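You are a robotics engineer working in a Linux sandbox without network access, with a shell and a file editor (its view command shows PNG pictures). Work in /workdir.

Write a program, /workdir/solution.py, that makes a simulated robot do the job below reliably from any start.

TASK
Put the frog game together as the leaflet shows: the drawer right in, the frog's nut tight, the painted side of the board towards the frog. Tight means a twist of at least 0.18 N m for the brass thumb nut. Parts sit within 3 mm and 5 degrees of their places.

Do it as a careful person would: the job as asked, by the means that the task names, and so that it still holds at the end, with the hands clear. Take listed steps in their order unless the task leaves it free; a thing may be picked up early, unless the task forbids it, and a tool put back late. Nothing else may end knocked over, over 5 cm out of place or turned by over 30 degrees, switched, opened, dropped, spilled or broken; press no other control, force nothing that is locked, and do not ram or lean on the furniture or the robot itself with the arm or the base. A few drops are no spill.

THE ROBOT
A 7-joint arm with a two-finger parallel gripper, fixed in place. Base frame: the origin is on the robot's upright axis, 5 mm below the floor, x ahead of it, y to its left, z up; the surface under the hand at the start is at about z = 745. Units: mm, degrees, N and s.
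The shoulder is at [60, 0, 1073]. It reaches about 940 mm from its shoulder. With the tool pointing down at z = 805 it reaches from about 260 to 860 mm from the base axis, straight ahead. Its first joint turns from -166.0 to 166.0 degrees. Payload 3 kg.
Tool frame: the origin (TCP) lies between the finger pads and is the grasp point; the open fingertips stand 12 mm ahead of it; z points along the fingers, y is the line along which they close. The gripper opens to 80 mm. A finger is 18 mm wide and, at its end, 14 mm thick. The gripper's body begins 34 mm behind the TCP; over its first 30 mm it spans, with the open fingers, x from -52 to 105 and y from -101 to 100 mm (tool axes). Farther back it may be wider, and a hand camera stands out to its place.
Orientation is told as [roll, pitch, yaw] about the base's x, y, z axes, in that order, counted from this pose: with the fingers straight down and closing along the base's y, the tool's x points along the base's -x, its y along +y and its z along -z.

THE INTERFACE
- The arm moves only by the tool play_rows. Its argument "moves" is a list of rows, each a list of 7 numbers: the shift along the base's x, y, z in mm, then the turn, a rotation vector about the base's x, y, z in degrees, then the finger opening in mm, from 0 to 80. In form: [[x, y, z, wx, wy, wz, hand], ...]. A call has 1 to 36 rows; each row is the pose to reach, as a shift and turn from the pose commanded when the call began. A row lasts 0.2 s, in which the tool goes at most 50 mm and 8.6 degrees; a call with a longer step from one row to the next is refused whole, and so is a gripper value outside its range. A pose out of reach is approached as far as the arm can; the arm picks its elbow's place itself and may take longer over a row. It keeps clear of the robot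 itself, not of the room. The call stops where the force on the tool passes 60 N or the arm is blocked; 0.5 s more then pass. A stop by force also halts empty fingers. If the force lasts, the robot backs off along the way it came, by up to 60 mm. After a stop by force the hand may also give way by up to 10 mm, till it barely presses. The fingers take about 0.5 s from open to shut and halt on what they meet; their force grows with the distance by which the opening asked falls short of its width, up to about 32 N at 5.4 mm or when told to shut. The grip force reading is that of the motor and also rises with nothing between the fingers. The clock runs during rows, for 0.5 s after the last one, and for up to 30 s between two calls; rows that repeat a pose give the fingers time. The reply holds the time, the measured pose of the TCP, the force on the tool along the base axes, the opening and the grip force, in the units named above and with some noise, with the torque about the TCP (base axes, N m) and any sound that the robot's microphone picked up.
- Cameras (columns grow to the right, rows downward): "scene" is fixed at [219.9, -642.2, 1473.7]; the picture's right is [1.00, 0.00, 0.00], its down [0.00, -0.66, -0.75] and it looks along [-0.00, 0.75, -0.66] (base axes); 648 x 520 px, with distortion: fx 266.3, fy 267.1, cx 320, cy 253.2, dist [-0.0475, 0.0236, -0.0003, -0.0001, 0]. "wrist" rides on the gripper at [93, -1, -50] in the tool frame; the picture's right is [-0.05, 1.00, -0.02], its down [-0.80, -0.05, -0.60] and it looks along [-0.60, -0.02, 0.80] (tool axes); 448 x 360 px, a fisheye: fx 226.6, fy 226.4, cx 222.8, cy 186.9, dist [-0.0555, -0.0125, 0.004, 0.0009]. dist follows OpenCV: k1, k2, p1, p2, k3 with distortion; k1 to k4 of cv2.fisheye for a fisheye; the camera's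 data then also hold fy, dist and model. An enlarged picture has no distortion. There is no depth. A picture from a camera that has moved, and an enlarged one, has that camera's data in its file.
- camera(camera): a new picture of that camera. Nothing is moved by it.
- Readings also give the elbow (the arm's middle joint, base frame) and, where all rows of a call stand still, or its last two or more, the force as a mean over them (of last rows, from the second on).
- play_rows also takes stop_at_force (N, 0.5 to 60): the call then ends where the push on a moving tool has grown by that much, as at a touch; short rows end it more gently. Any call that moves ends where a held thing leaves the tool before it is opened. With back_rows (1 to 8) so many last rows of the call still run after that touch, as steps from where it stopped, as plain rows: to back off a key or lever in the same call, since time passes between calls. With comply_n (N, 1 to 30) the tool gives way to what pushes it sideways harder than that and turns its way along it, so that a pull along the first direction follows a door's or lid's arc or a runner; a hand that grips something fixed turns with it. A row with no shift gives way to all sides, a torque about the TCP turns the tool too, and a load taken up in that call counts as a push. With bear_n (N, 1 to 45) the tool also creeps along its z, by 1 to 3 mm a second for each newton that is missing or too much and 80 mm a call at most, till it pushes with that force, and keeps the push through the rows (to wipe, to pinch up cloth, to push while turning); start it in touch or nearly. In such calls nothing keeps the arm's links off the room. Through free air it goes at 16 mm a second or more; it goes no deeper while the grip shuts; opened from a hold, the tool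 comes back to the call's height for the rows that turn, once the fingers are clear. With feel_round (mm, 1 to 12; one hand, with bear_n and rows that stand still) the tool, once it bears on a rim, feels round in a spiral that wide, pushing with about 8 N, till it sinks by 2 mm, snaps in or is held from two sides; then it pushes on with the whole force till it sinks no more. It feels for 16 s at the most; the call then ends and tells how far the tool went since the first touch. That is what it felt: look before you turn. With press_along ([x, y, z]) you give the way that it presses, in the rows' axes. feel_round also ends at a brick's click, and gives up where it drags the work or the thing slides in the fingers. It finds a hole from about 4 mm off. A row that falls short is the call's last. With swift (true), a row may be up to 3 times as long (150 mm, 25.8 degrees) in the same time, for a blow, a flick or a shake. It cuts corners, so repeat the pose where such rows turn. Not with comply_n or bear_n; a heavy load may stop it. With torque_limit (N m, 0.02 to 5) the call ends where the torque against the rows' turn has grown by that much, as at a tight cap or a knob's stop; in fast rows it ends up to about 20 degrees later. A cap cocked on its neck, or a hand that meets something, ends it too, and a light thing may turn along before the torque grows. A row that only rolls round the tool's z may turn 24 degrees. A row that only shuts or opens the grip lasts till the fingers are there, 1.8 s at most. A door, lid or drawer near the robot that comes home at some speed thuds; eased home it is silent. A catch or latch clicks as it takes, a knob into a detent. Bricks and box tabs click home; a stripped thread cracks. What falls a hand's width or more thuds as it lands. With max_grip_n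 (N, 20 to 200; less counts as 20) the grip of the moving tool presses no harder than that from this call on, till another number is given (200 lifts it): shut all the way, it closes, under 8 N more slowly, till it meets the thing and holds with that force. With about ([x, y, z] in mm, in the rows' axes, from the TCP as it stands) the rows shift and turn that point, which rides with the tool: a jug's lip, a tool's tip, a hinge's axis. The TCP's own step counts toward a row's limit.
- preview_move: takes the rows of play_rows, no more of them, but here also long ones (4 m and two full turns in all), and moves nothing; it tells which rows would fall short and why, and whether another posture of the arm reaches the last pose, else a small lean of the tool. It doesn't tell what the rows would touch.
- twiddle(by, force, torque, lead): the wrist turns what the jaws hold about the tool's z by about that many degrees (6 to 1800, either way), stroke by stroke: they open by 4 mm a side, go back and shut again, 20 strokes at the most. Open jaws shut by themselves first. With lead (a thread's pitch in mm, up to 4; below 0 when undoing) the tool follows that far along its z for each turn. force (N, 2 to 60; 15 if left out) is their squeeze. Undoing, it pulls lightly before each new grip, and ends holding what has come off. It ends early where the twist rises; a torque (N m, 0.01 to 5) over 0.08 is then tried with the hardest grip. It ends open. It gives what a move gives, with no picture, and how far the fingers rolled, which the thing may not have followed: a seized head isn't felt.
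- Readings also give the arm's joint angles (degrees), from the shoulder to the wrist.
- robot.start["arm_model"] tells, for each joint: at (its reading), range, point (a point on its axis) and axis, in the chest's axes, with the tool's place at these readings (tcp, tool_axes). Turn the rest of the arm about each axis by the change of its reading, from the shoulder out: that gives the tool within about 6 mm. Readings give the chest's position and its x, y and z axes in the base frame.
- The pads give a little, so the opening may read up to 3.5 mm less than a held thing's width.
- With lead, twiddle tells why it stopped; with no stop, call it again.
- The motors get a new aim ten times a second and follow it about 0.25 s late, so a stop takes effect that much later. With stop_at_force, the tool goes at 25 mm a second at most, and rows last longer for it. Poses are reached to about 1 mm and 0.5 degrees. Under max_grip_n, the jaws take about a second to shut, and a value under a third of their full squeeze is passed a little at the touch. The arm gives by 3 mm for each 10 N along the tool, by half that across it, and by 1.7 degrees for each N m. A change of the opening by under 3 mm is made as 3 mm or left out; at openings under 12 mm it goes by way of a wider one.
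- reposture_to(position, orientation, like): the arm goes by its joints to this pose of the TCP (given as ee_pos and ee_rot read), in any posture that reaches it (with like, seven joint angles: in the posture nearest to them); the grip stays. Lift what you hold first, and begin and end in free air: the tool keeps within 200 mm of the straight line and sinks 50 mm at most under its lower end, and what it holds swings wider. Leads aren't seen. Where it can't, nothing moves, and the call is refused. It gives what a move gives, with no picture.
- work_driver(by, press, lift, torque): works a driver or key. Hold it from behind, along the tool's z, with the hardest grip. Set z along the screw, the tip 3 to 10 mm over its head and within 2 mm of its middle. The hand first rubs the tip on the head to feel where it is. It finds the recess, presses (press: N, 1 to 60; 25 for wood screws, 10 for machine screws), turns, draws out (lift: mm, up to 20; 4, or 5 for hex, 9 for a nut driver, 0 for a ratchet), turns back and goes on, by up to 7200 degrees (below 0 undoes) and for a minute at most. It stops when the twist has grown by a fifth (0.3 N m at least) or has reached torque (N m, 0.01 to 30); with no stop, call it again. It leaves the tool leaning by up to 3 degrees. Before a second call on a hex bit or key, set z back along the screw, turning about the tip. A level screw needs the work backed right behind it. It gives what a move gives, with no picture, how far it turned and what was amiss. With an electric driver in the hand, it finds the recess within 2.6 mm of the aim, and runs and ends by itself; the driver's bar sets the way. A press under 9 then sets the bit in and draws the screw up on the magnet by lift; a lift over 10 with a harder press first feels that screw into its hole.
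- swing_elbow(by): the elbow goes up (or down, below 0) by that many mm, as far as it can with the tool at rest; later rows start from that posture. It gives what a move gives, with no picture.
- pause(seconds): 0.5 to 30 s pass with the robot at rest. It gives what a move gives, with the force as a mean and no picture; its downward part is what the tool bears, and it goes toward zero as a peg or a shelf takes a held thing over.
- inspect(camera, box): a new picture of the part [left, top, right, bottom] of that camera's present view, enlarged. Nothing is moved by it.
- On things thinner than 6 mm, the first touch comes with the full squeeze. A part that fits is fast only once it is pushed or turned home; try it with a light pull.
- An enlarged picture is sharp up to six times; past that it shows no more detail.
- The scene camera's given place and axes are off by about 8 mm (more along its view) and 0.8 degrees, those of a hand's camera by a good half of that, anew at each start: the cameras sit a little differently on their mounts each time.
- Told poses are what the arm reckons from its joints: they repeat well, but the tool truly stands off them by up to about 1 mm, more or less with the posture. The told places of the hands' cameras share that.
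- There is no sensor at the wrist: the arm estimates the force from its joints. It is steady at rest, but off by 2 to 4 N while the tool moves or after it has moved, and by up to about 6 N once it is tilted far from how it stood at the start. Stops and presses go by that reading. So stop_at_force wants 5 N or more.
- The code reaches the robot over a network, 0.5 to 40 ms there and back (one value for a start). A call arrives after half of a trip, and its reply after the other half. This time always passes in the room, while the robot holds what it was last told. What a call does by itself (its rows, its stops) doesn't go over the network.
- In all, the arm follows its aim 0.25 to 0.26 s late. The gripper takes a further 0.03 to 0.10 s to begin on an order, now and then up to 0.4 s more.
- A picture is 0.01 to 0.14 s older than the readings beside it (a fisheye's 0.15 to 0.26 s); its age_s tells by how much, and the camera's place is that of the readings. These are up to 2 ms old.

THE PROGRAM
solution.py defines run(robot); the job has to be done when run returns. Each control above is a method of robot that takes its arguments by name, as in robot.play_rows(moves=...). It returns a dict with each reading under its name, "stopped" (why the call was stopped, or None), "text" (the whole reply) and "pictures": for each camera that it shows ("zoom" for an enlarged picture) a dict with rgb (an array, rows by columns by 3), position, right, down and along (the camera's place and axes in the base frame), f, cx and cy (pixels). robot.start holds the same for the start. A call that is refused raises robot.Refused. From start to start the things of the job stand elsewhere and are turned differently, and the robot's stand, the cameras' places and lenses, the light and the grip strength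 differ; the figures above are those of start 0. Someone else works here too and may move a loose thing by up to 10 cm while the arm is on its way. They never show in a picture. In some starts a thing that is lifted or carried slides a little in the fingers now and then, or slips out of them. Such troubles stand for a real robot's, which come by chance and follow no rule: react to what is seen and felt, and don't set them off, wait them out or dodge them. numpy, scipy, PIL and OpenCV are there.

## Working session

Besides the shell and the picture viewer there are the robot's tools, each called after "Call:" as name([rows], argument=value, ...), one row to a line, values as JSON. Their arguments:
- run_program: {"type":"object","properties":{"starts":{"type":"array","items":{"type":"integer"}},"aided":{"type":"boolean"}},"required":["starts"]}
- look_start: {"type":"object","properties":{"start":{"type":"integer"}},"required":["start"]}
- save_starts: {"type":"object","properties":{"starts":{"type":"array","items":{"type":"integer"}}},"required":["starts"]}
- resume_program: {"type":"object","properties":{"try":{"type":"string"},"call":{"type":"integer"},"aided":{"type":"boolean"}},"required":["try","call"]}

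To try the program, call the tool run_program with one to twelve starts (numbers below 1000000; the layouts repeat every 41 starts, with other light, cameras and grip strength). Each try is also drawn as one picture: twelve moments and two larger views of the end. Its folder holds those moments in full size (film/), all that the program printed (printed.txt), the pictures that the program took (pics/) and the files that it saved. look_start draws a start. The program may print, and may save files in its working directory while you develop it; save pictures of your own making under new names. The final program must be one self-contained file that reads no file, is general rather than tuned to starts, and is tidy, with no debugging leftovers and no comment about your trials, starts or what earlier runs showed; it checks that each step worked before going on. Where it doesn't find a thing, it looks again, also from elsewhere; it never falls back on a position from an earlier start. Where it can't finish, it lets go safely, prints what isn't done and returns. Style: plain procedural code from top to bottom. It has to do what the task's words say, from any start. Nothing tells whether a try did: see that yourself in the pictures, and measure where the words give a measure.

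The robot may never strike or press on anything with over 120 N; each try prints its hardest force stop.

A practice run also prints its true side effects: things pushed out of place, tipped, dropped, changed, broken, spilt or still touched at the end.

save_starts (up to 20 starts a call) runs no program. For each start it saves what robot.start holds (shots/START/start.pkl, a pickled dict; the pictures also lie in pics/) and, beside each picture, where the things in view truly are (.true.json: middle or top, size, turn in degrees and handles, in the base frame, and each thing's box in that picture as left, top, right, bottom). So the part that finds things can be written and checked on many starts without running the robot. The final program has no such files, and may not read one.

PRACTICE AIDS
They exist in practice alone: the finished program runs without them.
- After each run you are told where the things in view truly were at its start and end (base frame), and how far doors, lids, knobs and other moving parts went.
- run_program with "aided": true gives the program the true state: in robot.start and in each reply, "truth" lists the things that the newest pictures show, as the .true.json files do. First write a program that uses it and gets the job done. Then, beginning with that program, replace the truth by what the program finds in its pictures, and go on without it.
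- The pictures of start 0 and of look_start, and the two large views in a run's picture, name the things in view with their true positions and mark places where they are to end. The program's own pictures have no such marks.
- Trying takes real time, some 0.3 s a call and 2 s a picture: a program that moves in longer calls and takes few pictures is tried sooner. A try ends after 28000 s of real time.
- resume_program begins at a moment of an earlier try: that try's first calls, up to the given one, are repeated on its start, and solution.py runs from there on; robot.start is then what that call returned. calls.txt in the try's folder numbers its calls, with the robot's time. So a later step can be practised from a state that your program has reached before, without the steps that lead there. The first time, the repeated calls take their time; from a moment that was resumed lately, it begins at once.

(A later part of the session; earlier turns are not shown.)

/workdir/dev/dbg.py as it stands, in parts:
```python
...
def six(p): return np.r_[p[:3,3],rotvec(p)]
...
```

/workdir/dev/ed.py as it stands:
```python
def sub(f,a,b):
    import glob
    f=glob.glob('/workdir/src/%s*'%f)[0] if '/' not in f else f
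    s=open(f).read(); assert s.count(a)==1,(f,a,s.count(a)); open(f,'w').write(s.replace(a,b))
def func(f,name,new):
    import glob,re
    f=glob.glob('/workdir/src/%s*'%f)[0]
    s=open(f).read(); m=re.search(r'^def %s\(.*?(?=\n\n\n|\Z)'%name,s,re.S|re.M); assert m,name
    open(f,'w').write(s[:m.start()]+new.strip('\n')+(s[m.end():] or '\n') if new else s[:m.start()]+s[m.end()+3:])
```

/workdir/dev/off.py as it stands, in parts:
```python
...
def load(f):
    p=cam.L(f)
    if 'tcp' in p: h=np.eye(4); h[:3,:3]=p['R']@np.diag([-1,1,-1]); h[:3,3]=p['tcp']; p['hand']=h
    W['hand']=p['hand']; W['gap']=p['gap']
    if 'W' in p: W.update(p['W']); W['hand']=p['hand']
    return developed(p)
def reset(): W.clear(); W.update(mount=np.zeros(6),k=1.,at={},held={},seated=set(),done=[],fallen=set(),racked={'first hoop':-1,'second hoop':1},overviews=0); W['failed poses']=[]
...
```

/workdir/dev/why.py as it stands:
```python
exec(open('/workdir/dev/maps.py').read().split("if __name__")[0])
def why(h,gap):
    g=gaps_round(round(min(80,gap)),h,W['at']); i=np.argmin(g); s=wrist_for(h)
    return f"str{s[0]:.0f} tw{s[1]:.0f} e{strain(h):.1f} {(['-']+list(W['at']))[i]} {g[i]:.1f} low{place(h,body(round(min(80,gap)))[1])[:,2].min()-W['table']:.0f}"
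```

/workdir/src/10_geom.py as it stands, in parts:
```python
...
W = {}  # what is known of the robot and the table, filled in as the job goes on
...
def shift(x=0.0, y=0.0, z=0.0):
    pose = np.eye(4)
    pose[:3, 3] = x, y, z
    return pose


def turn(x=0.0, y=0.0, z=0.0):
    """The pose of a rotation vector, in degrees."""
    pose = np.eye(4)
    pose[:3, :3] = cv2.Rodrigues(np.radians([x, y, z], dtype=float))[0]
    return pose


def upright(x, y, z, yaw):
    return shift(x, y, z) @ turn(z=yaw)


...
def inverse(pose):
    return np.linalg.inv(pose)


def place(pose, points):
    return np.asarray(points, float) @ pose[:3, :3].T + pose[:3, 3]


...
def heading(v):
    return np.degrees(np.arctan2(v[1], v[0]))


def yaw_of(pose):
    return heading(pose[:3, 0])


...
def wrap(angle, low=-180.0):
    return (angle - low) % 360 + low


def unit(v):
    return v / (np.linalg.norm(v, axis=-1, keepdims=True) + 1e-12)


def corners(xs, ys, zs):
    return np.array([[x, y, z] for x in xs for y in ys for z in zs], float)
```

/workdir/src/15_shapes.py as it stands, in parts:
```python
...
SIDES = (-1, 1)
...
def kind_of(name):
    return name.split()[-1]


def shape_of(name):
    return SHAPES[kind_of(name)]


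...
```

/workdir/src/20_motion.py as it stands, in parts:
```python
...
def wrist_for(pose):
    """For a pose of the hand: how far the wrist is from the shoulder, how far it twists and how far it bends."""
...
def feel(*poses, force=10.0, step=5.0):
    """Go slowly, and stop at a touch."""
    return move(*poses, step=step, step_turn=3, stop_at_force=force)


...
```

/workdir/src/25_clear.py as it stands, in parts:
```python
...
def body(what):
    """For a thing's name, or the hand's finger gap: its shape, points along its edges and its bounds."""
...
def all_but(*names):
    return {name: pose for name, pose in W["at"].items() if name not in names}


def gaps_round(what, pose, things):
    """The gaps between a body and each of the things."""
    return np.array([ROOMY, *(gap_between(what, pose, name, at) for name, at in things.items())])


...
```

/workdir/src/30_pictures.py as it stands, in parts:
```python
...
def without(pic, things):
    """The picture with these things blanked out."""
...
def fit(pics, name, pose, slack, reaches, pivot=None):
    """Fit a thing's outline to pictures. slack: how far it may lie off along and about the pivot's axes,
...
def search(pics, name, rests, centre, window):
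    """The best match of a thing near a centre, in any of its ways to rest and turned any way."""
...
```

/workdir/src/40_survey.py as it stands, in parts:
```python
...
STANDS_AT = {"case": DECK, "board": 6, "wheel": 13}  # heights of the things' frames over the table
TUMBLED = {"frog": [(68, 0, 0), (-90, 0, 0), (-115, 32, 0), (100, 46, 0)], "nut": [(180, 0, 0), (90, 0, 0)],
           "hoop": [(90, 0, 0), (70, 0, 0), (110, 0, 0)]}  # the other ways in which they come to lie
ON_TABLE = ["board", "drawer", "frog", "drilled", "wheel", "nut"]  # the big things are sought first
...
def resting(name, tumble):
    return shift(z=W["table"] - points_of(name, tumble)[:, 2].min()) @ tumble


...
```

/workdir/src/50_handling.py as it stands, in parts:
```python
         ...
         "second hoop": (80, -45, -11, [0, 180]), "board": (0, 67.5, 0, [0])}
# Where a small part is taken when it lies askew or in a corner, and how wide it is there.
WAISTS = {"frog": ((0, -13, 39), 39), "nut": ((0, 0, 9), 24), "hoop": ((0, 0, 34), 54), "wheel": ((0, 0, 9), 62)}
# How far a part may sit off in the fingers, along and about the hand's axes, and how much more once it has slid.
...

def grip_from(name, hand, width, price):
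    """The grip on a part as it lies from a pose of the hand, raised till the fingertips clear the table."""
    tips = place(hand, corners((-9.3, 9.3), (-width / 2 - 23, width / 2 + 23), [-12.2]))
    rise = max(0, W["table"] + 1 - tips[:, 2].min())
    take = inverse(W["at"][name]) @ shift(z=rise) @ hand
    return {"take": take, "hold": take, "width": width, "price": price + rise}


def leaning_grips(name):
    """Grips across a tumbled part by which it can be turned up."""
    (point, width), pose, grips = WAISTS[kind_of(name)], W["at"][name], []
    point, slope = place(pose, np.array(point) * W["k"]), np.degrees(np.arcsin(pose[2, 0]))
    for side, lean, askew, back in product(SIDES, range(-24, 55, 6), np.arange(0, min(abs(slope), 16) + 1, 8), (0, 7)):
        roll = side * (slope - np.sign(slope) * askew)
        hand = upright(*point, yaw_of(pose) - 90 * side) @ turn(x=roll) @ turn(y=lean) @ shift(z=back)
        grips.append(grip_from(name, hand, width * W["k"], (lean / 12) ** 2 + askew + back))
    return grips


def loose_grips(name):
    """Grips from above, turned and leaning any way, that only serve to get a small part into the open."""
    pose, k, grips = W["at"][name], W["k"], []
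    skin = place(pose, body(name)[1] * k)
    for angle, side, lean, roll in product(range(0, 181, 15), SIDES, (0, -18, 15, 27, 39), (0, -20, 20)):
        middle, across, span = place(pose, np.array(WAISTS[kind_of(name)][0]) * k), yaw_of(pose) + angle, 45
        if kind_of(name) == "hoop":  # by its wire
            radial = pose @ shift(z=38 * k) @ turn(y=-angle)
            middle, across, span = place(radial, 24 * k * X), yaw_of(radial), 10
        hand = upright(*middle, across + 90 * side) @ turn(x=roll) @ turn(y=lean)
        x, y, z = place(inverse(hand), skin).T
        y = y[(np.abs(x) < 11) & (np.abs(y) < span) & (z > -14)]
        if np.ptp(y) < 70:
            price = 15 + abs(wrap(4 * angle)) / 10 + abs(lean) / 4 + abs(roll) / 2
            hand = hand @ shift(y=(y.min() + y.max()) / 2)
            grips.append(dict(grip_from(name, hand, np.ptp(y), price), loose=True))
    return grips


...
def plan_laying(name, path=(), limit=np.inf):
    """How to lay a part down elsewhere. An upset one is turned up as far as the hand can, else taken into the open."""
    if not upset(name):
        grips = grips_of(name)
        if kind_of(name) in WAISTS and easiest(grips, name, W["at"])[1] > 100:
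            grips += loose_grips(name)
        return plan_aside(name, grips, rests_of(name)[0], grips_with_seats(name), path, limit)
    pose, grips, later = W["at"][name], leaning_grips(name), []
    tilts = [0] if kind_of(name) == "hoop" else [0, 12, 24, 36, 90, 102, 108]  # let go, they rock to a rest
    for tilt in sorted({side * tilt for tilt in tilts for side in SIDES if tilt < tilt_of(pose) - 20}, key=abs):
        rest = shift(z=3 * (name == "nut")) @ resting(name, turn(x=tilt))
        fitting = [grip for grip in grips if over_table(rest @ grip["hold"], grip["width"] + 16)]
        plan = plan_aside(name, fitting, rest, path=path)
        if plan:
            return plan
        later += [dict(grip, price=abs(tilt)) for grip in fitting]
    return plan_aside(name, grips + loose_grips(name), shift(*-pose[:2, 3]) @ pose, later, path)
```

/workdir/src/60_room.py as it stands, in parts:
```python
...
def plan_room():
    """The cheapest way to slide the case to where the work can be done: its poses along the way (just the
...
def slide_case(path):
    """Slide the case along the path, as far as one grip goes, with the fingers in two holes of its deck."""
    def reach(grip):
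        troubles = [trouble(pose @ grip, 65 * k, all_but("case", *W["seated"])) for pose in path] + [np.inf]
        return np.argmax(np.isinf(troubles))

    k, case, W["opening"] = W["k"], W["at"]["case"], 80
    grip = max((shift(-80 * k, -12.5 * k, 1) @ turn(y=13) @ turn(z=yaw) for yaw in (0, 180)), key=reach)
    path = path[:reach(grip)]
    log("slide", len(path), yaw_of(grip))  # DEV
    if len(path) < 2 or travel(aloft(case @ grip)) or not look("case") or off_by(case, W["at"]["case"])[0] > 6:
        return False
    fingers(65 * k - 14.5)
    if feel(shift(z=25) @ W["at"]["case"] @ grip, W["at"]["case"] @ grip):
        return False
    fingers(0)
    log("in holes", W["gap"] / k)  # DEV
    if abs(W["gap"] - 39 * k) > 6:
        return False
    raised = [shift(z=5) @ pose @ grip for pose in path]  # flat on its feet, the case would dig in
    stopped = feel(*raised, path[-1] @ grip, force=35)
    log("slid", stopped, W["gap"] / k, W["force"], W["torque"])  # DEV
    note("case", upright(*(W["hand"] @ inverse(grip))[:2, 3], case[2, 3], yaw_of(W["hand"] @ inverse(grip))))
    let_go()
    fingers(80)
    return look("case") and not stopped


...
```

View /tmp/a.png

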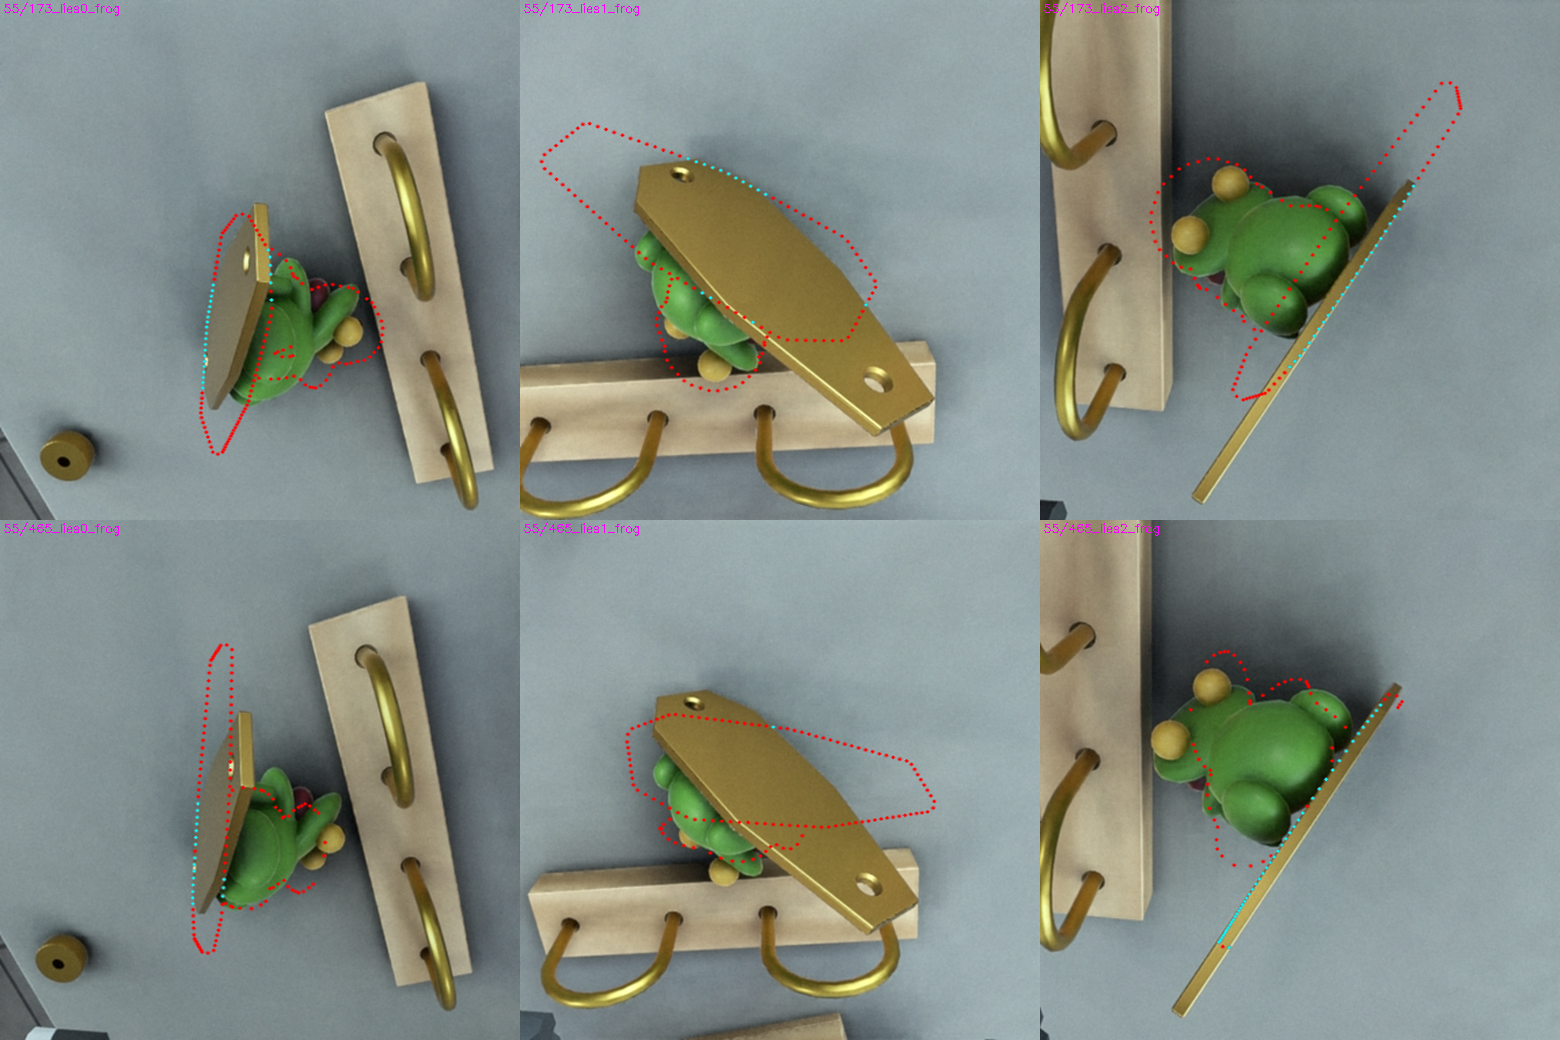

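```bash
cd /workdir && cat > /tmp/f55.py <<'E'
exec(open('/workdir/dev/off.py').read())
reset()
pics=[load(f) for f in sorted(glob.glob('runs/029_start55/173_lies*'))]
name='frog'
bare=[without(p,all_but(name)) for p in pics]
middle=np.array([615,180,760.])
res=[]
t=time.time()
for tilt in (80,95,110,125,140):
  for az in range(0,360,20):
    rv=(tilt*np.cos(np.radians(az)),tilt*np.sin(np.radians(az)),0)
    s,pose=search(bare,name,[resting(name,turn(*rv))],middle,30)
    res.append((s,rv,pose))
print(time.time()-t)
res.sort(key=lambda r:-r[0])
for s,rv,pose in res[:10]:
    p,q=fit(pics,name,pose,(10,10,1,3,3,10),(8,4,2,2,1.2))
    p2,q2=fit(pics,name,pose,(10,10,5,10,10,10),(12,8,4,2,2,1.2))
    print(round(s,2),np.round(rv),round(q,2),round(q2,2),six(p2),'up in frog',p2[2,:3])
for r in TUMBLED['frog']: print(r,turn(*r)[2,:3])
E
timeout 550 python3 /tmp/f55.py
```

```text
39.03213715553284
0.41 [ 84. -71.   0.] 0.84 0.89 [601.44 158.58 771.66 107.24  82.63 102.54] up in frog [ 0.67  0.69 -0.26]
0.33 [103. -38.   0.] 0.49 0.87 [601.44 158.58 771.67 107.24  82.63 102.54] up in frog [ 0.67  0.69 -0.26]
0.27 [ 55. -95.   0.] 0.87 0.89 [601.45 158.57 771.64 107.27  82.59 102.58] up in frog [ 0.67  0.69 -0.26]
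0.25 [ 73. -61.   0.] 0.87 0.88 [601.44 158.58 771.65 107.24  82.61 102.56] up in frog [ 0.67  0.69 -0.26]
0.19 [110.   0.   0.] 0.18 0.88 [601.44 158.59 771.68 107.22  82.65 102.52] up in frog [ 0.67  0.69 -0.26]
0.16 [ 48. -82.   0.] 0.54 0.89 [601.45 158.57 771.63 107.27  82.58 102.58] up in frog [ 0.67  0.69 -0.26]
0.14 [ 89. -32.   0.] 0.48 0.88 [601.44 158.58 771.66 107.22  82.61 102.55] up in frog [ 0.67  0.69 -0.26]
0.12 [103.  38.   0.] 0.12 0.21 [599.58 170.9  777.27  83.58  91.04  56.45] up in frog [-0.03  0.91 -0.42]
0.1 [-103.   38.    0.] 0.2 0.47 [599.72 164.48 777.36 -66.34  82.31 -13.12] up in frog [-0.64 -0.72 -0.27]
0.05 [  19. -108.    0.] 0.26 0.37 [ 603.95  155.57  775.68 -125.44  -63.71 -107.35] up in frog [ 0.88  0.4  -0.26]
(68, 0, 0) [0.   0.93 0.37]
(-90, 0, 0) [ 0. -1.  0.]
(-115, 32, 0) [-0.23 -0.84 -0.49]
(100, 46, 0) [-0.39  0.85 -0.34]
```

```bash
cd /workdir && cat > /tmp/rests.py <<'E'
exec(open('/workdir/dev/off.py').read())
reset()
for name in ('frog',):
    sh=shape_of(name)
    com0=np.average([p.mean(0) for _,p,_ in sh],weights=[h.volume for *_,h in sh],axis=0)
    P=np.vstack([p for _,p,_ in sh])
    for com in (com0,com0+[4,0,-5],com0+[-3,0,3]):
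        print('com',com)
        H=ConvexHull(P); out=[]
        for eq,s in zip(H.equations,H.simplices):
            d=-(eq@[*com,1]); q=com+d*eq[:3]
            b=np.linalg.lstsq(np.vstack([P[s].T,np.ones(3)]),[*q,1],rcond=None)[0]
            if b.min()>-0.03:
                area=np.linalg.norm(np.cross(P[s[1]]-P[s[0]],P[s[2]]-P[s[0]]))/2
                u=-eq[:3]; ax=unit(np.cross(u,Z)); ang=np.degrees(np.arccos(u[2]))
                print('  up',u,'h',round(d,1),'area',round(area),'bmin',round(b.min(),2),'rv',(ax*ang).round())
E
python3 /tmp/rests.py; grep -h "lies frog" runs/*/log.txt | cut -c1-160 | head -60
```

```text
com [ 2.21 -1.77 19.85]
  up [-0.    0.93  0.38] h 28.1 area 696 bmin 0.28 rv [68.  0. -0.]
  up [-0.23  0.91 -0.35] h 32.3 area 161 bmin -0.01 rv [107.  28.  -0.]
  up [ 0.21  0.91 -0.35] h 33.2 area 167 bmin 0.14 rv [108. -25.   0.]
  up [-0.39  0.86 -0.33] h 31.8 area 1114 bmin 0.08 rv [100.  46.  -0.]
  up [-0.2   0.1  -0.98] h 39.8 area 61 bmin -0.02 rv [ 76. 149.  -0.]
  up [-0.23 -0.84 -0.49] h 22.8 area 350 bmin 0.22 rv [-115.   32.    0.]
  up [ 0.68  0.68 -0.28] h 31.7 area 418 bmin 0.11 rv [ 75. -76.   0.]
  up [ 0.65  0.73 -0.21] h 31.8 area 137 bmin 0.01 rv [ 77. -68.   0.]
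  up [ 0.59  0.81 -0.06] h 32.3 area 238 bmin -0.0 rv [ 76. -55.   0.]
  up [-0.64  0.2  -0.75] h 36.1 area 683 bmin 0.17 rv [ 41. 132.  -0.]
  up [-0.66 -0.   -0.75] h 36.2 area 966 bmin 0.07 rv [  0. 138.   0.]
  up [ 0.9  -0.   -0.43] h 31.8 area 685 bmin 0.21 rv [   0. -115.    0.]
  up [-0.   -0.82 -0.57] h 23.4 area 391 bmin 0.02 rv [-125.    0.    0.]
  up [ 0.23 -0.84 -0.49] h 23.8 area 350 bmin 0.04 rv [-115.  -32.    0.]
  up [0. 0. 1.] h 19.8 area 1296 bmin 0.22 rv [0. 0. 0.]
com [ 6.21 -1.77 14.85]
  up [-0.    0.93  0.38] h 26.2 area 696 bmin 0.18 rv [68.  0. -0.]
  up [ 0.   -1.    0.01] h 26.0 area 456 bmin -0.01 rv [-89.   0.   0.]
  up [ 0.21  0.91 -0.35] h 35.8 area 167 bmin 0.02 rv [108. -25.   0.]
  up [-0.39  0.86 -0.33] h 31.9 area 1114 bmin 0.05 rv [100.  46.  -0.]
  up [-0.23 -0.84 -0.49] h 24.3 area 350 bmin 0.15 rv [-115.   32.    0.]
  up [-0.01 -1.   -0.  ] h 26.0 area 48 bmin 0.02 rv [-90.   1.   0.]
  up [ 0.65  0.73 -0.21] h 35.4 area 137 bmin 0.07 rv [ 77. -68.   0.]
  up [-0.64  0.2  -0.75] h 37.3 area 683 bmin 0.15 rv [ 41. 132.  -0.]
  up [-0.66 -0.   -0.75] h 37.3 area 966 bmin 0.12 rv [  0. 138.   0.]
  up [ 0.9  -0.   -0.43] h 37.5 area 685 bmin 0.23 rv [   0. -115.    0.]
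  up [ 0.38  0.13 -0.92] h 47.0 area 18 bmin 0.26 rv [  53. -147.    0.]
  up [0. 0. 1.] h 14.8 area 1296 bmin 0.18 rv [0. 0. 0.]
com [-0.79 -1.77 22.85]
  up [-0.    0.93  0.38] h 29.2 area 696 bmin 0.26 rv [68.  0. -0.]
  up [-0.21  0.91 -0.35] h 31.9 area 167 bmin 0.16 rv [108.  25.  -0.]
  up [0.25 0.95 0.17] h 30.8 area 141 bmin 0.01 rv [ 78. -20.   0.]
  up [ 0.21  0.91 -0.35] h 31.5 area 167 bmin 0.01 rv [108. -25.   0.]
  up [ 0.23  0.91 -0.35] h 31.5 area 161 bmin 0.07 rv [107. -28.   0.]
  up [-0.39  0.86 -0.33] h 32.0 area 1114 bmin 0.03 rv [100.  46.  -0.]
  up [-0.23 -0.84 -0.49] h 22.0 area 350 bmin 0.04 rv [-115.   32.    0.]
  up [ 0.68  0.68 -0.28] h 28.8 area 418 bmin 0.15 rv [ 75. -76.   0.]
  up [-0.64  0.2  -0.75] h 35.8 area 683 bmin 0.15 rv [ 41. 132.  -0.]
  up [-0.66 -0.   -0.75] h 35.9 area 966 bmin 0.04 rv [  0. 138.   0.]
  up [ 0.9  -0.   -0.43] h 27.8 area 685 bmin 0.2 rv [   0. -115.    0.]
  up [-0.   -0.82 -0.57] h 21.7 area 391 bmin 0.12 rv [-125.    0.    0.]
  up [ 0.23 -0.84 -0.49] h 21.6 area 350 bmin 0.12 rv [-115.  -32.    0.]
  up [0. 0. 1.] h 22.8 area 1296 bmin 0.21 rv [0. 0. 0.]
[165] lies frog [0.03 0.04 0.14 0.75 0.11] [533.77  65.6  761.   -23.7  137.74 -79.67] 117.90
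[195] lies frog [0.03 0.04 0.07 0.78 0.11] [533.83  65.58 761.16 -23.89 137.94 -79.85] 117.95
[226] lies frog [0.03 0.04 0.08 0.82 0.1 ] [533.87  65.72 761.12 -24.06 137.96 -79.85] 117.98
[257] lies frog [0.04 0.04 0.14 0.73 0.11] [533.83  65.62 761.38 -23.33 137.68 -79.61] 117.86
[287] lies frog [0.03 0.05 0.08 0.74 0.09] [533.93  65.65 761.12 -23.79 137.77 -79.74] 117.89
[318] lies frog [0.03 0.05 0.07 0.78 0.1 ] [533.94  65.76 760.99 -23.71 137.97 -79.54] 118.08
[349] lies frog [0.03 0.04 0.08 0.66 0.12] [533.91  65.73 761.09 -22.74 137.24 -78.99] 117.82
[379] lies frog [0.03 0.05 0.15 0.77 0.1 ] [533.77  65.84 761.24 -23.47 137.86 -79.59] 117.98
[200] lies frog [0.74 0.74 0.1  0.07 0.08 0.22] [621.76   7.79 744.31  -0.09   1.15 101.8 ] 1.01
[237] lies frog [0.77 0.77 0.11 0.06 0.06 0.21] [581.76  52.06 744.3    1.25   2.99 100.5 ] 2.84
[255] lies frog [0.83 0.83 0.11 0.04 0.05 0.17] [ 614.   -145.48  747.96   -1.77    2.3   -91.92] 2.60
[192] lies frog [0.75 0.75 0.18 0.05 0.07 0.13] [ 537.22  -32.92  735.66   -0.39    0.93 -119.17] 0.84
[269] lies frog [0.73 0.73 0.09 0.04 0.04 0.24] [494.84 168.75 748.54  -0.06   2.06 143.59] 1.56
[276] lies frog [0.8  0.8  0.04 0.06 0.05 0.19] [557.33 369.89 745.33  -0.11   2.17 150.49] 1.60
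[102] lies frog [0.79 0.79 0.13 0.04 0.03 0.16] [578.96 429.42 739.45  -3.57   2.03 -54.32] 3.95
[156] lies frog [0.76 0.76 0.14 0.03 0.05 0.15] [578.99 429.47 739.23  -1.81   1.3  -54.35] 2.15
[210] lies frog [0.77 0.78 0.13 0.03 0.04 0.16] [578.99 429.29 739.49  -2.82   1.73 -54.36] 3.19
[283] lies frog [0.76 0.76 0.12 0.04 0.04 0.21] [578.9  429.42 739.51  -2.99   1.72 -54.34] 3.32
[314] lies frog [0.76 0.76 0.15 0.03 0.04 0.14] [578.84 429.44 739.48  -2.67   1.78 -54.28] 3.09
[345] lies frog [0.76 0.76 0.15 0.03 0.04 0.15] [578.93 429.52 739.31  -1.27   1.06 -54.33] 1.59
[376] lies frog [0.8  0.8  0.15 0.04 0.04 0.14] [578.86 429.43 739.11  -2.76   1.87 -54.3 ] 3.21
[433] lies frog [0.74 0.74 0.15 0.03 0.05 0.12] [578.64 429.49 739.02  -1.49   1.28 -54.29] 1.89
[588] lies frog [0.74 0.73 0.13 0.03 0.04 0.15] [578.77 429.44 739.14  -1.89   1.28 -54.33] 2.20
[686] lies frog [0.75 0.75 0.13 0.03 0.04 0.14] [578.68 429.65 739.3   -3.63   2.14 -54.36] 4.06
[729] lies frog [0.75 0.76 0.15 0.04 0.04 0.16] [578.52 429.82 738.91  -1.28   1.19 -54.31] 1.68
[772] lies frog [0.81 0.81 0.14 0.04 0.04 0.15] [578.69 429.85 738.89  -3.41   2.08 -54.29] 3.85
[815] lies frog [0.79 0.79 0.13 0.05 0.04 0.14] [578.5  429.96 738.98  -3.68   2.19 -54.34] 4.12
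[905] lies frog [0.72 0.72 0.14 0.05 0.02 0.13] [578.62 429.72 739.15  -1.96   1.37 -54.25] 2.30
[201] lies frog [0.81 0.81 0.14 0.03 0.05 0.23] [611.57  96.56 730.64  -1.87   0.71  -9.12] 2.00
[205] lies frog [0.84 0.84 0.1  0.03 0.04 0.22] [744.21 108.34 739.62  -0.42  -0.17 151.68] 0.33
[97] lies frog [0.7  0.09 0.03 0.04 0.27 0.7 ] [ 512.42  284.21  748.1     0.      0.   -128.44] 0.00
[172] lies frog [0.82 0.13 0.03 0.04 0.23 0.82] [567.73 126.26 748.11  -0.     0.    29.77] 0.00
[173] lies frog [0.04 0.09 0.06 0.19 0.12 0.08] [601.82 165.82 766.05 -93.78  72.89 -24.16] 117.25
[182] lies frog [0. 0. 0. 0. 0. 0.] [537.97 123.4  733.01   0.     0.   136.  ] 0.00
[227] lies frog [0.02 0.02 0.01 0.01 0.02 0.07] [400.21 563.11 806.72  -0.29  -0.74 -39.85] 0.78
[273] lies frog [0.   0.   0.   0.01 0.04 0.07] [400.09 562.32 806.96  -0.57  -1.23 -39.91] 1.33
[319] lies frog [0.06 0.05 0.06 0.19 0.13 0.1 ] [602.16 165.7  766.4  -91.71  74.12 -22.96] 116.56
[328] lies frog [0.01 0.05 0.   0.   0.   0.06] [400.34 562.48 806.78  -1.01  -1.86 -40.21] 2.07
[373] lies frog [0.02 0.01 0.   0.03 0.   0.05] [400.08 562.87 806.85   0.03   0.54 -40.56] 0.53
[419] lies frog [0.04 0.   0.   0.01 0.   0.06] [400.   563.39 806.83  -0.07  -0.01 -40.15] 0.07
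[465] lies frog [0.08 0.06 0.05 0.19 0.14 0.21] [601.34 160.16 777.4   39.75 110.06  64.24] 107.29
[474] lies frog [0.02 0.   0.   0.   0.01 0.05] [400.18 562.26 806.62   0.15   0.66 -40.14] 0.66
[519] lies frog [0.03 0.02 0.   0.   0.   0.06] [400.1  562.92 807.38  -0.08   0.13 -39.95] 0.15
[150] lies frog [0.73 0.11 0.07 0.05 0.25 0.73] [ 548.31 -435.83  746.79   -0.      0.     50.71] 0.00
[194] lies frog [0.67 0.13 0.06 0.04 0.22 0.67] [ 536.37 -412.6   746.8     0.      0.     55.84] 0.00
```

```bash
cd /workdir && grep -H -E "slid |slide |in holes" runs/02[2-9]*/log.txt | sed 's/runs\///; s/\/log.txt//' | cut -c1-230 | grep -B2 -E "slid [^N]" ; grep -H "passed its limit" runs/02[2-9]*/log.txt | cut -c1-260; sed -n 56,64p runs/029_start55/calls.txt | cut -c1-600; cat dev/simdrop.py
```

```text
022_start25:[52] slide 23 180.00
022_start25:[58] in holes 41.26
022_start25:[59] slid stopped in row 33: the held thing left the tool; the commanded pose is now the measured one 0.00 [-0.4  0.3  1.8] [-0.06 -0.09 -0.14]
--
026_start30:[52] slide 18 0.00
026_start30:[59] in holes 41.40
026_start30:[61] slid stopped in row 9: the force on the tool changed by as much as was asked; the commanded pose now lies on the row's line, as far along as the tool got 41.69 [ 3.3  5.2 -1. ] [-0.25 -0.05 -1.11]
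--
026_start39:[52] slide 28 0.00
026_start39:[58] in holes 41.65
026_start39:[59] slid stopped in row 35: the force on the tool passed its limit at 60 N (the readings are from after the stop); the commanded pose is now the measured one 43.29 [-0.2  3.4  0.7] [ 0.01  0.14 -0.64]
--
029_start55:[52] slide 13 0.00
029_start55:[59] in holes 41.02
029_start55:[60] slid stopped in row 36: the force on the tool passed its limit at 60 N (the readings are from after the stop); the commanded pose is now the measured one 40.27 [-2.1  2.4 -2.5] [ 0.03 -0.66 -0.33]
runs/026_start39/log.txt:[59] play_rows stopped in row 35: the force on the tool passed its limit at 60 N (the readings are from after the stop); the  [] [517.7 315.9 819.7] [-0.2  3.4  0.7] gap 44.80 j 17.20 -75.70
runs/026_start39/log.txt:[59] slid stopped in row 35: the force on the tool passed its limit at 60 N (the readings are from after the stop); the commanded pose is now the measured one 43.29 [-0.2  3.4  0.7] [ 0.01  0.14 -0.64]
runs/029_start55/log.txt:[60] play_rows stopped in row 36: the force on the tool passed its limit at 60 N (the readings are from after the stop); the  [] [311.4 593.  811.5] [-2.1  2.4 -2.5] gap 43.20 j -2.10 89.30
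runs/029_start55/log.txt:[60] slid stopped in row 36: the force on the tool passed its limit at 60 N (the readings are from after the stop); the commanded pose is now the measured one 40.27 [-2.1  2.4 -2.5] [ 0.03 -0.66 -0.33]
56 101.8 s inspect
57 103.3 s play_rows
58 108.2 s play_rows
59 109.3 s play_rows
60 117.3 s play_rows
61 119.1 s play_rows
62 120.4 s play_rows
63 121.8 s play_rows
64 122.9 s play_rows
# dry run of plans for fallen parts: simdrop.py SEED COUNT
import sys; A=sys.argv[1:]
exec(open('/workdir/dev/sim.py').read().split("if __name__=='__main__'")[0])
def see_how_it_lies(n,g):
    up=g[2,:3]; r=max(rests_of(n)[:2 if 'hoop' in n else None]+[resting(n,turn(x=-90))],key=lambda r:r[2,:3]@up+.1*(r[2,2]>.9)); W['at'][n]=upright(*g[:2,3],0,yaw_of(g)-yaw_of(r))@r; return True
def screw_down(): return True
rng=np.random.default_rng(int(A[0]))
FS=[sorted(glob.glob(d+'/*step_frog.pkl'))[0] for d in glob.glob('/workdir/runs/02[026]_start*') if glob.glob(d+'/*step_frog.pkl')]; good=0
for rep in range(int(A[1])):
    n=rng.choice(['frog','nut','first hoop','wheel']); n=str(n); f=rng.choice(FS); reset(); load(f); W['joints']=[0]*6+[-wrist_for(W['hand'])[1]]; W['seated']=set(W['seated'])
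    for m in list(SEATS)[1:list(SEATS).index(n)]: W['at'][m]=W['at']['case']@seats_of(m)[0]; W['seated'].add(m)
    R=rests_of(n); j=1 if 'hoop' in n else rng.integers(len(R))*(rng.random()<.6)
    for i in range(999):
        p=upright(*(W['at'][n][:2,3]+rng.normal(size=2)*50),0,rng.uniform(0,360))@R[j]
        if 0.5<gaps_round(n,p,all_but(n)).min()<19.9 or i>30 and gaps_round(n,p,all_but(n)).min()>.5: break
    W['at'][n]=p; W['fallen']={n}-{'wheel'}; W['racked'].pop(n,0); OUT.clear(); WARN.clear(); t0=time.time(); im,px=canvas(W['middle'],.27); paint(im,px,W['at'])
    ok=put_in(n); good+=ok
    if not ok or WARN: print(f.split('/')[3],n,j,ok,f'{time.time()-t0:.0f}s',*OUT[:4],*sorted(WARN),flush=True)
    if not ok: cv2.circle(im,tuple(px(p[None,:3,3])[0].astype(int).tolist()),16,(255,0,255)); IMS.append(im)
print('good',good)
if IMS: cam.W(f'/tmp/d{A[0]}.png',cam.tile(IMS,4))
```

```bash
cd /workdir && ls runs/029_start55/film; cat > /tmp/s55.py <<'E'
exec(open('/workdir/dev/off.py').read())
for run,f2 in (('029_start55',None),('026_start39',None),('026_start30',None)):
    reset(); load(f'runs/{run}/052_step_drawer.pkl'); W['seated']=set(W['seated'])
    path,_=plan_room(); k=W['k']
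    grip=shift(-80 * k, -12.5 * k, 1) @ turn(y=13)
    print(run,len(path))
    for p in path[::2]+path[-1:]:
        th=all_but('case')
        g=dict(zip(th,gaps_round('case',p,th)[1:])); h=dict(zip(th,gaps_round(44,shift(z=5)@p@grip,th)[1:]))
        print(six(p)[[0,1,5]],(p@grip)[:3,3],{a:round(b) for a,b in g.items() if b<20},{a:round(b) for a,b in h.items() if b<20},np.round(wrist_for(p@grip)))
E
python3 /tmp/s55.py; sed -n 1,14p runs/029_start55/log.txt | cut -c1-250;  grep -E "^\[(5[6-9]|6[0-9])\]" runs/026_start30/log.txt runs/026_start39/log.txt | cut -c1-270
```

```text
00_0s.png
01_28s.png
02_71s.png
03_124s.png
04_158s.png
05_217s.png
06_324s.png
07_412s.png
08_526s.png
09_653s.png
10_911s.png
11_1036s.png
room 38.22 4.79 1940.58
029_start55 13
[488.13 432.1  -46.64] [419.45 485.28 808.03] {'board': 19} {} [518. -78.  33.]
[468.13 452.1  -46.64] [399.45 505.28 808.03] {} {} [521. -80.  32.]
[448.13 472.1  -46.64] [379.45 525.28 808.03] {} {} [525. -83.  32.]
[428.13 492.1  -46.64] [359.45 545.28 808.03] {} {} [530. -86.  32.]
[408.13 512.1  -41.64] [335.08 559.09 808.03] {} {} [532. -84.  33.]
[388.13 532.1  -41.64] [315.08 579.09 808.03] {} {} [540. -87.  33.]
[378.13 552.1  -41.64] [305.08 599.09 808.03] {} {} [553. -89.  34.]
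[378.13 552.1  -41.64] [305.08 599.09 808.03] {} {} [553. -89.  34.]
room 40.78 0.26 9175.76
026_start39 28
[457.04 354.78  73.6 ] [446.08 271.71 814.03] {} {} [426.  26.  37.]
[457.04 354.78  83.6 ] [460.67 271.06 814.03] {} {} [433.  34.  36.]
[457.04 354.78  93.6 ] [475.15 272.97 814.03] {} {} [440.  42.  35.]
[457.04 344.78 103.6 ] [489.09 267.35 814.03] {'drawer': 18} {} [441.  50.  33.]
[437.04 344.78 113.6 ] [482.05 274.09 814.03] {} {} [434.  56.  31.]
[437.04 344.78 123.6 ] [493.64 282.98 814.03] {} {} [441.  64.  29.]
[437.04 344.78 133.6 ] [503.51 293.75 814.03] {'drilled': 20} {} [449.  73.  27.]
[437.04 344.78 143.6 ] [511.36 306.07 814.03] {} {} [455.  83.  25.]
[447.04 344.78 153.6 ] [526.96 319.56 814.03] {} {} [467.  94.  24.]
[447.04 344.78 163.6 ] [530.12 333.82 814.03] {'drawer': 14, 'frog': 19} {} [471. 105.  21.]
[447.04 354.78 173.6 ] [530.77 358.41 814.03] {'drawer': 16} {} [481. 116.  20.]
[ 447.04  364.78 -176.4 ] [528.86 382.9  814.03] {} {} [489. 127.  19.]
[ 447.04  384.78 -166.4 ] [524.48 416.83 814.03] {} {} [504. 138.  19.]
[ 447.04  384.78 -156.4 ] [517.73 429.79 814.03] {} {} [505. 151.  17.]
[ 447.04  384.78 -151.4 ] [513.54 435.78 814.03] {} {} [505. 157.  17.]
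room 44.89 6.96 48.98
026_start30 18
[ 96.41 627.37  -1.43] [ 12.63 616.41 813.49] {} {} [534. -75.  36.]
[ 76.41 617.37   8.57] [ -4.2  592.03 813.49] {} {} [518. -67.  36.]
[ 56.41 617.37  18.57] [-18.57 578.42 813.49] {} {} [512. -60.  38.]
[ 36.41 617.37  28.57] [-30.67 565.99 813.49] {} {} [508. -53.  39.]
[ 16.41 607.37  38.57] [-40.73 545.12 813.49] {} {} [495. -45.  40.]
[ -3.59 607.37  48.57] [-49.05 536.14 813.49] {'leaflet': 20} {} [493. -38.  41.]
[-23.59 607.37  58.57] [-55.99 529.33 813.49] {} {} [493. -32.  42.]
[-43.59 607.37  68.57] [-61.95 524.89 813.49] {} {} [494. -25.  43.]
[-63.59 627.37  78.57] [-67.35 542.96 813.49] {'drawer': 18} {} [516. -18.  47.]
[-73.59 637.37  83.57] [-69.98 552.95 813.49] {'leaflet': 19, 'drawer': 14} {} [528. -15.  48.]
[52] [ 3.06 -1.29 -8.4   0.15 -0.13 -0.07] 1.07 733.01 0.57 0.13 0.67 0.60 0.83 0.73 0.72
[52] room 38.22 4.79 1940.58
[52] slide 13 0.00
[56] 056_look_case [-0.03 -0.36 -0.23  0.    0.   -0.06] 0.97
[59] in holes 41.02
[60] play_rows stopped in row 36: the force on the tool passed its limit at 60 N (the readings are from after the stop); the  [] [311.4 593.  811.5] [-2.1  2.4 -2.5] gap 43.20 j -2.10 89.30
[60] slid stopped in row 36: the force on the tool passed its limit at 60 N (the readings are from after the stop); the commanded pose is now the measured one 40.27 [-2.1  2.4 -2.5] [ 0.03 -0.66 -0.33]
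[66] 066_look_case [-2.8  -0.78 -0.31  0.    0.    0.08] 0.96
[66] AMISS drawer
[87] again [ 0.09  0.26  0.33  0.   -0.01 -0.12] 0.88
[87] room 4.55 4.55 4.55
[87] plan drawer 1.42 (array([ 40.23, -15.  ,  29.98,   0.  ,   0.  ,  90.  ]), np.float64(0.0))
[90] 090_look_case [ 0.06  0.06 -0.12  0.    0.    0.  ] 0.96
[93] 093_look_drawer [ 0.16 -0.52 -0.01 -0.   -0.    0.04] 0.96
runs/026_start30/log.txt:[56] 056_look_case [ 0.04 -0.33 -0.25  0.    0.   -0.05] 0.94
runs/026_start30/log.txt:[59] in holes 41.40
runs/026_start30/log.txt:[61] play_rows stopped in row 9: the force on the tool changed by as much as was asked; the commanded pose now lies on the ro [] [-59.7 550.5 819.9] [ 3.3  5.2 -1. ] gap 43.50 j 17.20 29.20
runs/026_start30/log.txt:[61] slid stopped in row 9: the force on the tool changed by as much as was asked; the commanded pose now lies on the row's line, as far along as the tool got 41.69 [ 3.3  5.2 -1. ] [-0.25 -0.05 -1.11]
runs/026_start30/log.txt:[67] 067_look_case [-1.05 -4.46 -0.21  0.    0.   -2.12] 0.92
runs/026_start30/log.txt:[67] AMISS drawer
runs/026_start39/log.txt:[58] in holes 41.65
runs/026_start39/log.txt:[59] play_rows stopped in row 35: the force on the tool passed its limit at 60 N (the readings are from after the stop); the  [] [517.7 315.9 819.7] [-0.2  3.4  0.7] gap 44.80 j 17.20 -75.70
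runs/026_start39/log.txt:[59] slid stopped in row 35: the force on the tool passed its limit at 60 N (the readings are from after the stop); the commanded pose is now the measured one 43.29 [-0.2  3.4  0.7] [ 0.01  0.14 -0.64]
runs/026_start39/log.txt:[65] 065_look_case [-0.39 -5.43  0.1  -0.    0.   -2.67] 0.95
runs/026_start39/log.txt:[65] AMISS drawer
```

```bash
cd /workdir && cp -r src src_029 && python3 - <<'E'
exec(open('dev/ed.py').read())
sub('40','''TUMBLED = {"frog": [(68, 0, 0), (-90, 0, 0), (-115, 32, 0), (100, 46, 0)], "nut": [(180, 0, 0), (90, 0, 0)],
           "hoop": [(90, 0, 0), (70, 0, 0), (110, 0, 0)]}  # the other ways in which they come to lie''',
'''# The other ways in which parts come to lie, as turns about their x and y.
TUMBLED = {"frog": [(68, 0), (-90, 0), (-115, 32), (-115, -32), (100, 46), (108, -25), (75, -76), (0, -115), (20, 135)],
           "nut": [(180, 0), (90, 0)], "hoop": [(90, 0), (70, 0), (110, 0)]}''')
func('50','grip_from','''def grip_from(name, hand, span, price):
    """The grip on what lies between the fingers at a pose of the hand, raised till their tips clear the table."""
    x, y, z = place(inverse(hand) @ W["at"][name], body(name)[1] * W["k"]).T
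    y = y[(np.abs(x) < 11) & (np.abs(y) < span) & (z > -14)]
    width, hand = np.ptp(y), hand @ shift(y=(y.min() + y.max()) / 2)
    tips = place(hand, corners((-9.3, 9.3), (-width / 2 - 23, width / 2 + 23), [-12.2]))
    rise = max(0, W["table"] + 1 - tips[:, 2].min())
    take = inverse(W["at"][name]) @ shift(z=rise) @ hand
    return {"take": take, "hold": take, "width": width, "price": price + rise if width < 70 else np.inf, "loose": True}
''')
func('50','leaning_grips','''def leaning_grips(name, spin):
    """Grips by which a tumbled part can be turned up, closing spin degrees off its x."""
    pose, grips = W["at"][name] @ upright(*np.array(WAISTS[kind_of(name)]) * W["k"], spin), []
    slope = np.degrees(np.arcsin(pose[2, 0]))
    for side, lean, askew, back in product(SIDES, range(-24, 55, 6), np.arange(0, min(abs(slope), 16) + 1, 8), (0, 7)):
        roll = side * (slope - np.sign(slope) * askew)
        hand = upright(*pose[:3, 3], yaw_of(pose) - 90 * side) @ turn(x=roll) @ turn(y=lean) @ shift(z=back)
        grips.append(grip_from(name, hand, 32, (lean / 12) ** 2 + askew + back))
    return grips
''')
func('50','loose_grips','''def loose_grips(name):
    """Grips from above, turned and leaning any way, that only serve to get a small part into the open."""
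    pose, k, grips = W["at"][name], W["k"], []
    for angle, side, lean, roll in product(range(0, 181, 15), SIDES, (0, -18, 15, 27, 39), (0, -20, 20)):
        middle, across, span = place(pose, np.array(WAISTS[kind_of(name)]) * k), yaw_of(pose) + angle, 45
        if kind_of(name) == "hoop":  # by its wire
            radial = pose @ shift(z=38 * k) @ turn(y=-angle)
            middle, across, span = place(radial, 24 * k * X), yaw_of(radial), 10
        hand = upright(*middle, across + 90 * side) @ turn(x=roll) @ turn(y=lean)
        grips.append(grip_from(name, hand, span, 15 + abs(wrap(4 * angle)) / 10 + abs(lean) / 4 + abs(roll) / 2))
    return grips
''')
sub('50','''# Where a small part is taken when it lies askew or in a corner, and how wide it is there.
WAISTS = {"frog": ((0, -13, 39), 39), "nut": ((0, 0, 9), 24), "hoop": ((0, 0, 34), 54), "wheel": ((0, 0, 9), 62)}''',
'''# Where a small part is taken when it lies askew or in a corner.
WAISTS = {"frog": (0, -13, 39), "nut": (0, 0, 9), "hoop": (0, 0, 34), "wheel": (0, 0, 9)}''')
sub('50','''    pose, grips, later = W["at"][name], leaning_grips(name), []
''','''    pose, later = W["at"][name], []
    spin = heading(pose[2]) - 90 if abs(pose[2, 0]) > 0.5 else 0  # where its x is steep, the fingers close level
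    grips = leaning_grips(name, spin)
''')
sub('50','resting(name, turn(x=tilt))','resting(name, turn(x=tilt) @ turn(z=-spin))')
sub('20','step=step, step_turn=3, stop_at_force=force','step=step, step_turn=0.6 * step, stop_at_force=force')
sub('60','force=35)','force=30, step=2.5)')
E
grep -n "WAISTS\|grip_from" src/*.py dev/*.py; cat dev/sim.py | head -60
```

```text
src/50_handling.py:8:WAISTS = {"frog": (0, -13, 39), "nut": (0, 0, 9), "hoop": (0, 0, 34), "wheel": (0, 0, 9)}
src/50_handling.py:54:def grip_from(name, hand, span, price):
src/50_handling.py:67:    pose, grips = W["at"][name] @ upright(*np.array(WAISTS[kind_of(name)]) * W["k"], spin), []
src/50_handling.py:72:        grips.append(grip_from(name, hand, 32, (lean / 12) ** 2 + askew + back))
src/50_handling.py:80:        middle, across, span = place(pose, np.array(WAISTS[kind_of(name)]) * k), yaw_of(pose) + angle, 45
src/50_handling.py:85:        grips.append(grip_from(name, hand, span, 15 + abs(wrap(4 * angle)) / 10 + abs(lean) / 4 + abs(roll) / 2))
src/50_handling.py:244:        if kind_of(name) in WAISTS and easiest(grips, name, W["at"])[1] > 100:
# sim.py pkls... : dry run of the plan with perfect sensing; reports strain/collisions along all moves
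exec(open('/workdir/dev/why.py').read())
OUT=[]; IMS=[]
def log(*a):
    if a[0]=='plan': OUT.append(f"{a[1].split()[0]}:{a[2]:.0f}")
    elif a[0]=='aside': OUT.append(f"aside-{a[1]}({a[2]}:{a[3]})")
    elif a[0]=='slide': OUT.append(f"slide{a[1]}")
    elif a[0]=='AMISS': OUT.append('AMISS'); raise StopIteration
def check(h,tag):
    s=wrist_for(h)
    if s[0]>722 or abs(s[1]-45)>163 or s[0]<215 or s[2]<-33: WARN.add(f"!{tag}:"+('far' if s[0]>722 else 'near' if s[0]<215 else 'bend' if s[2]<-33 else 'twist'))
    for what,held in [(round(min(80,W['gap'])),np.eye(4)),*W['held'].items()]:
        for n,at in W['at'].items():
            if tag in('slide_case','let_go') and n in('case',*W['seated']): continue
            if isinstance(what,str) and (n=='case' and tag in('lower_in','start_drawer') or (kind_of(what),n) in(('nut','frog'),('hoop','drilled'),('board','groove'),('hoop','drawer'))): continue
            if gap_between(what,h@held,n,at)<(-3 if not isinstance(what,str) and n==CUR[0] else 0): WARN.add(f"!{tag}:{what}-{n}")
WARN=set(); CUR=[0]
def play(rows,**o):
    import inspect
    tag=next(f.function for f in inspect.stack(0)[1:] if f.function not in('move','feel','settle','travel','fingers'))
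    st=W['hand']
    if W['opening']>0: W['gap']=min(80,W['opening'])
    elif tag=='pick_up': W['gap']=CUR[1]['width']
    elif tag=='slide_case': W['gap']=40*W['k']
    elif tag=='push_drawer': W['gap']=0
    for i,r in enumerate(rows):
        W['hand']=shift(*(st[:3,3]+r[:3]))@turn(*r[3:6])@shift(*-st[:3,3])@st
        if tag=='lower_in' and W['hand'][2,3]<hand_for(CUR[0],CUR[1]['seat'])[2,3]: W['hand']=hand_for(CUR[0],CUR[1]['seat']); return 'touch'
        if (i%3==0 or 'stop_at_force' not in o) and not(tag=='push_drawer' and o.get('stop_at_force')==25): check(W['hand'],tag)
    W['joints']=[0]*6+[-wrist_for(W['hand'])[1]]
_pick=pick_up
def pick_up(n,g): CUR[:]=n,g; return _pick(n,g)
def look(n): return True
def measure_load(n,g): return True
def call(c,**a): return {'stopped':'torque','text':''}
def sits_right(name):
    at=W['at']; W['opening']=80; slant,distance={"drawer": (8, 230), "board": (40, 330)}.get(name, (25, 230))
    look_from(points_of({"drawer":"knob"}.get(name,name),at[name]).mean(0),distance,yaw_of(at["case"])+90+np.array([0,-30,30,-60,60]),slant); return True
def dry(label):
    OUT.clear(); WARN.clear(); t=time.time()
    im,px=canvas(W['middle'],.27); paint(im,px,W['at'])
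    try: work()
    except StopIteration: pass
    im2,px=canvas(W['middle'],.27); paint(im2,px,W['at']); fr,lo,hi=W['top']
    cv2.polylines(im,[px(place(fr,[[lo[0],lo[1],0],[hi[0],lo[1],0],[hi[0],hi[1],0],[lo[0],hi[1],0]])).astype(np.int32)],True,(255,0,255)); cv2.putText(im,label,(4,14),0,.45,(0,255,255))
    IMS.extend([im,im2]); print(label,f'{time.time()-t:.0f}s',*OUT,*sorted(WARN),flush=True)
def first(s): 
    reset(); load(sorted(glob.glob(sorted(d for d in glob.glob('/workdir/runs/0[2-9]*') if int(d.split('start')[-1])%41==s and glob.glob(d+'/0*step_drawer.pkl'))[-1]+'/*step_drawer.pkl'))[0]); W['joints']=[0]*6+[-wrist_for(W['hand'])[1]]; W['seated']=set()
if __name__=='__main__':
    for s in sys.argv[1:]: first(int(s)); dry(s)
    cam.W('/tmp/a.png',cam.tile(IMS,4))
```

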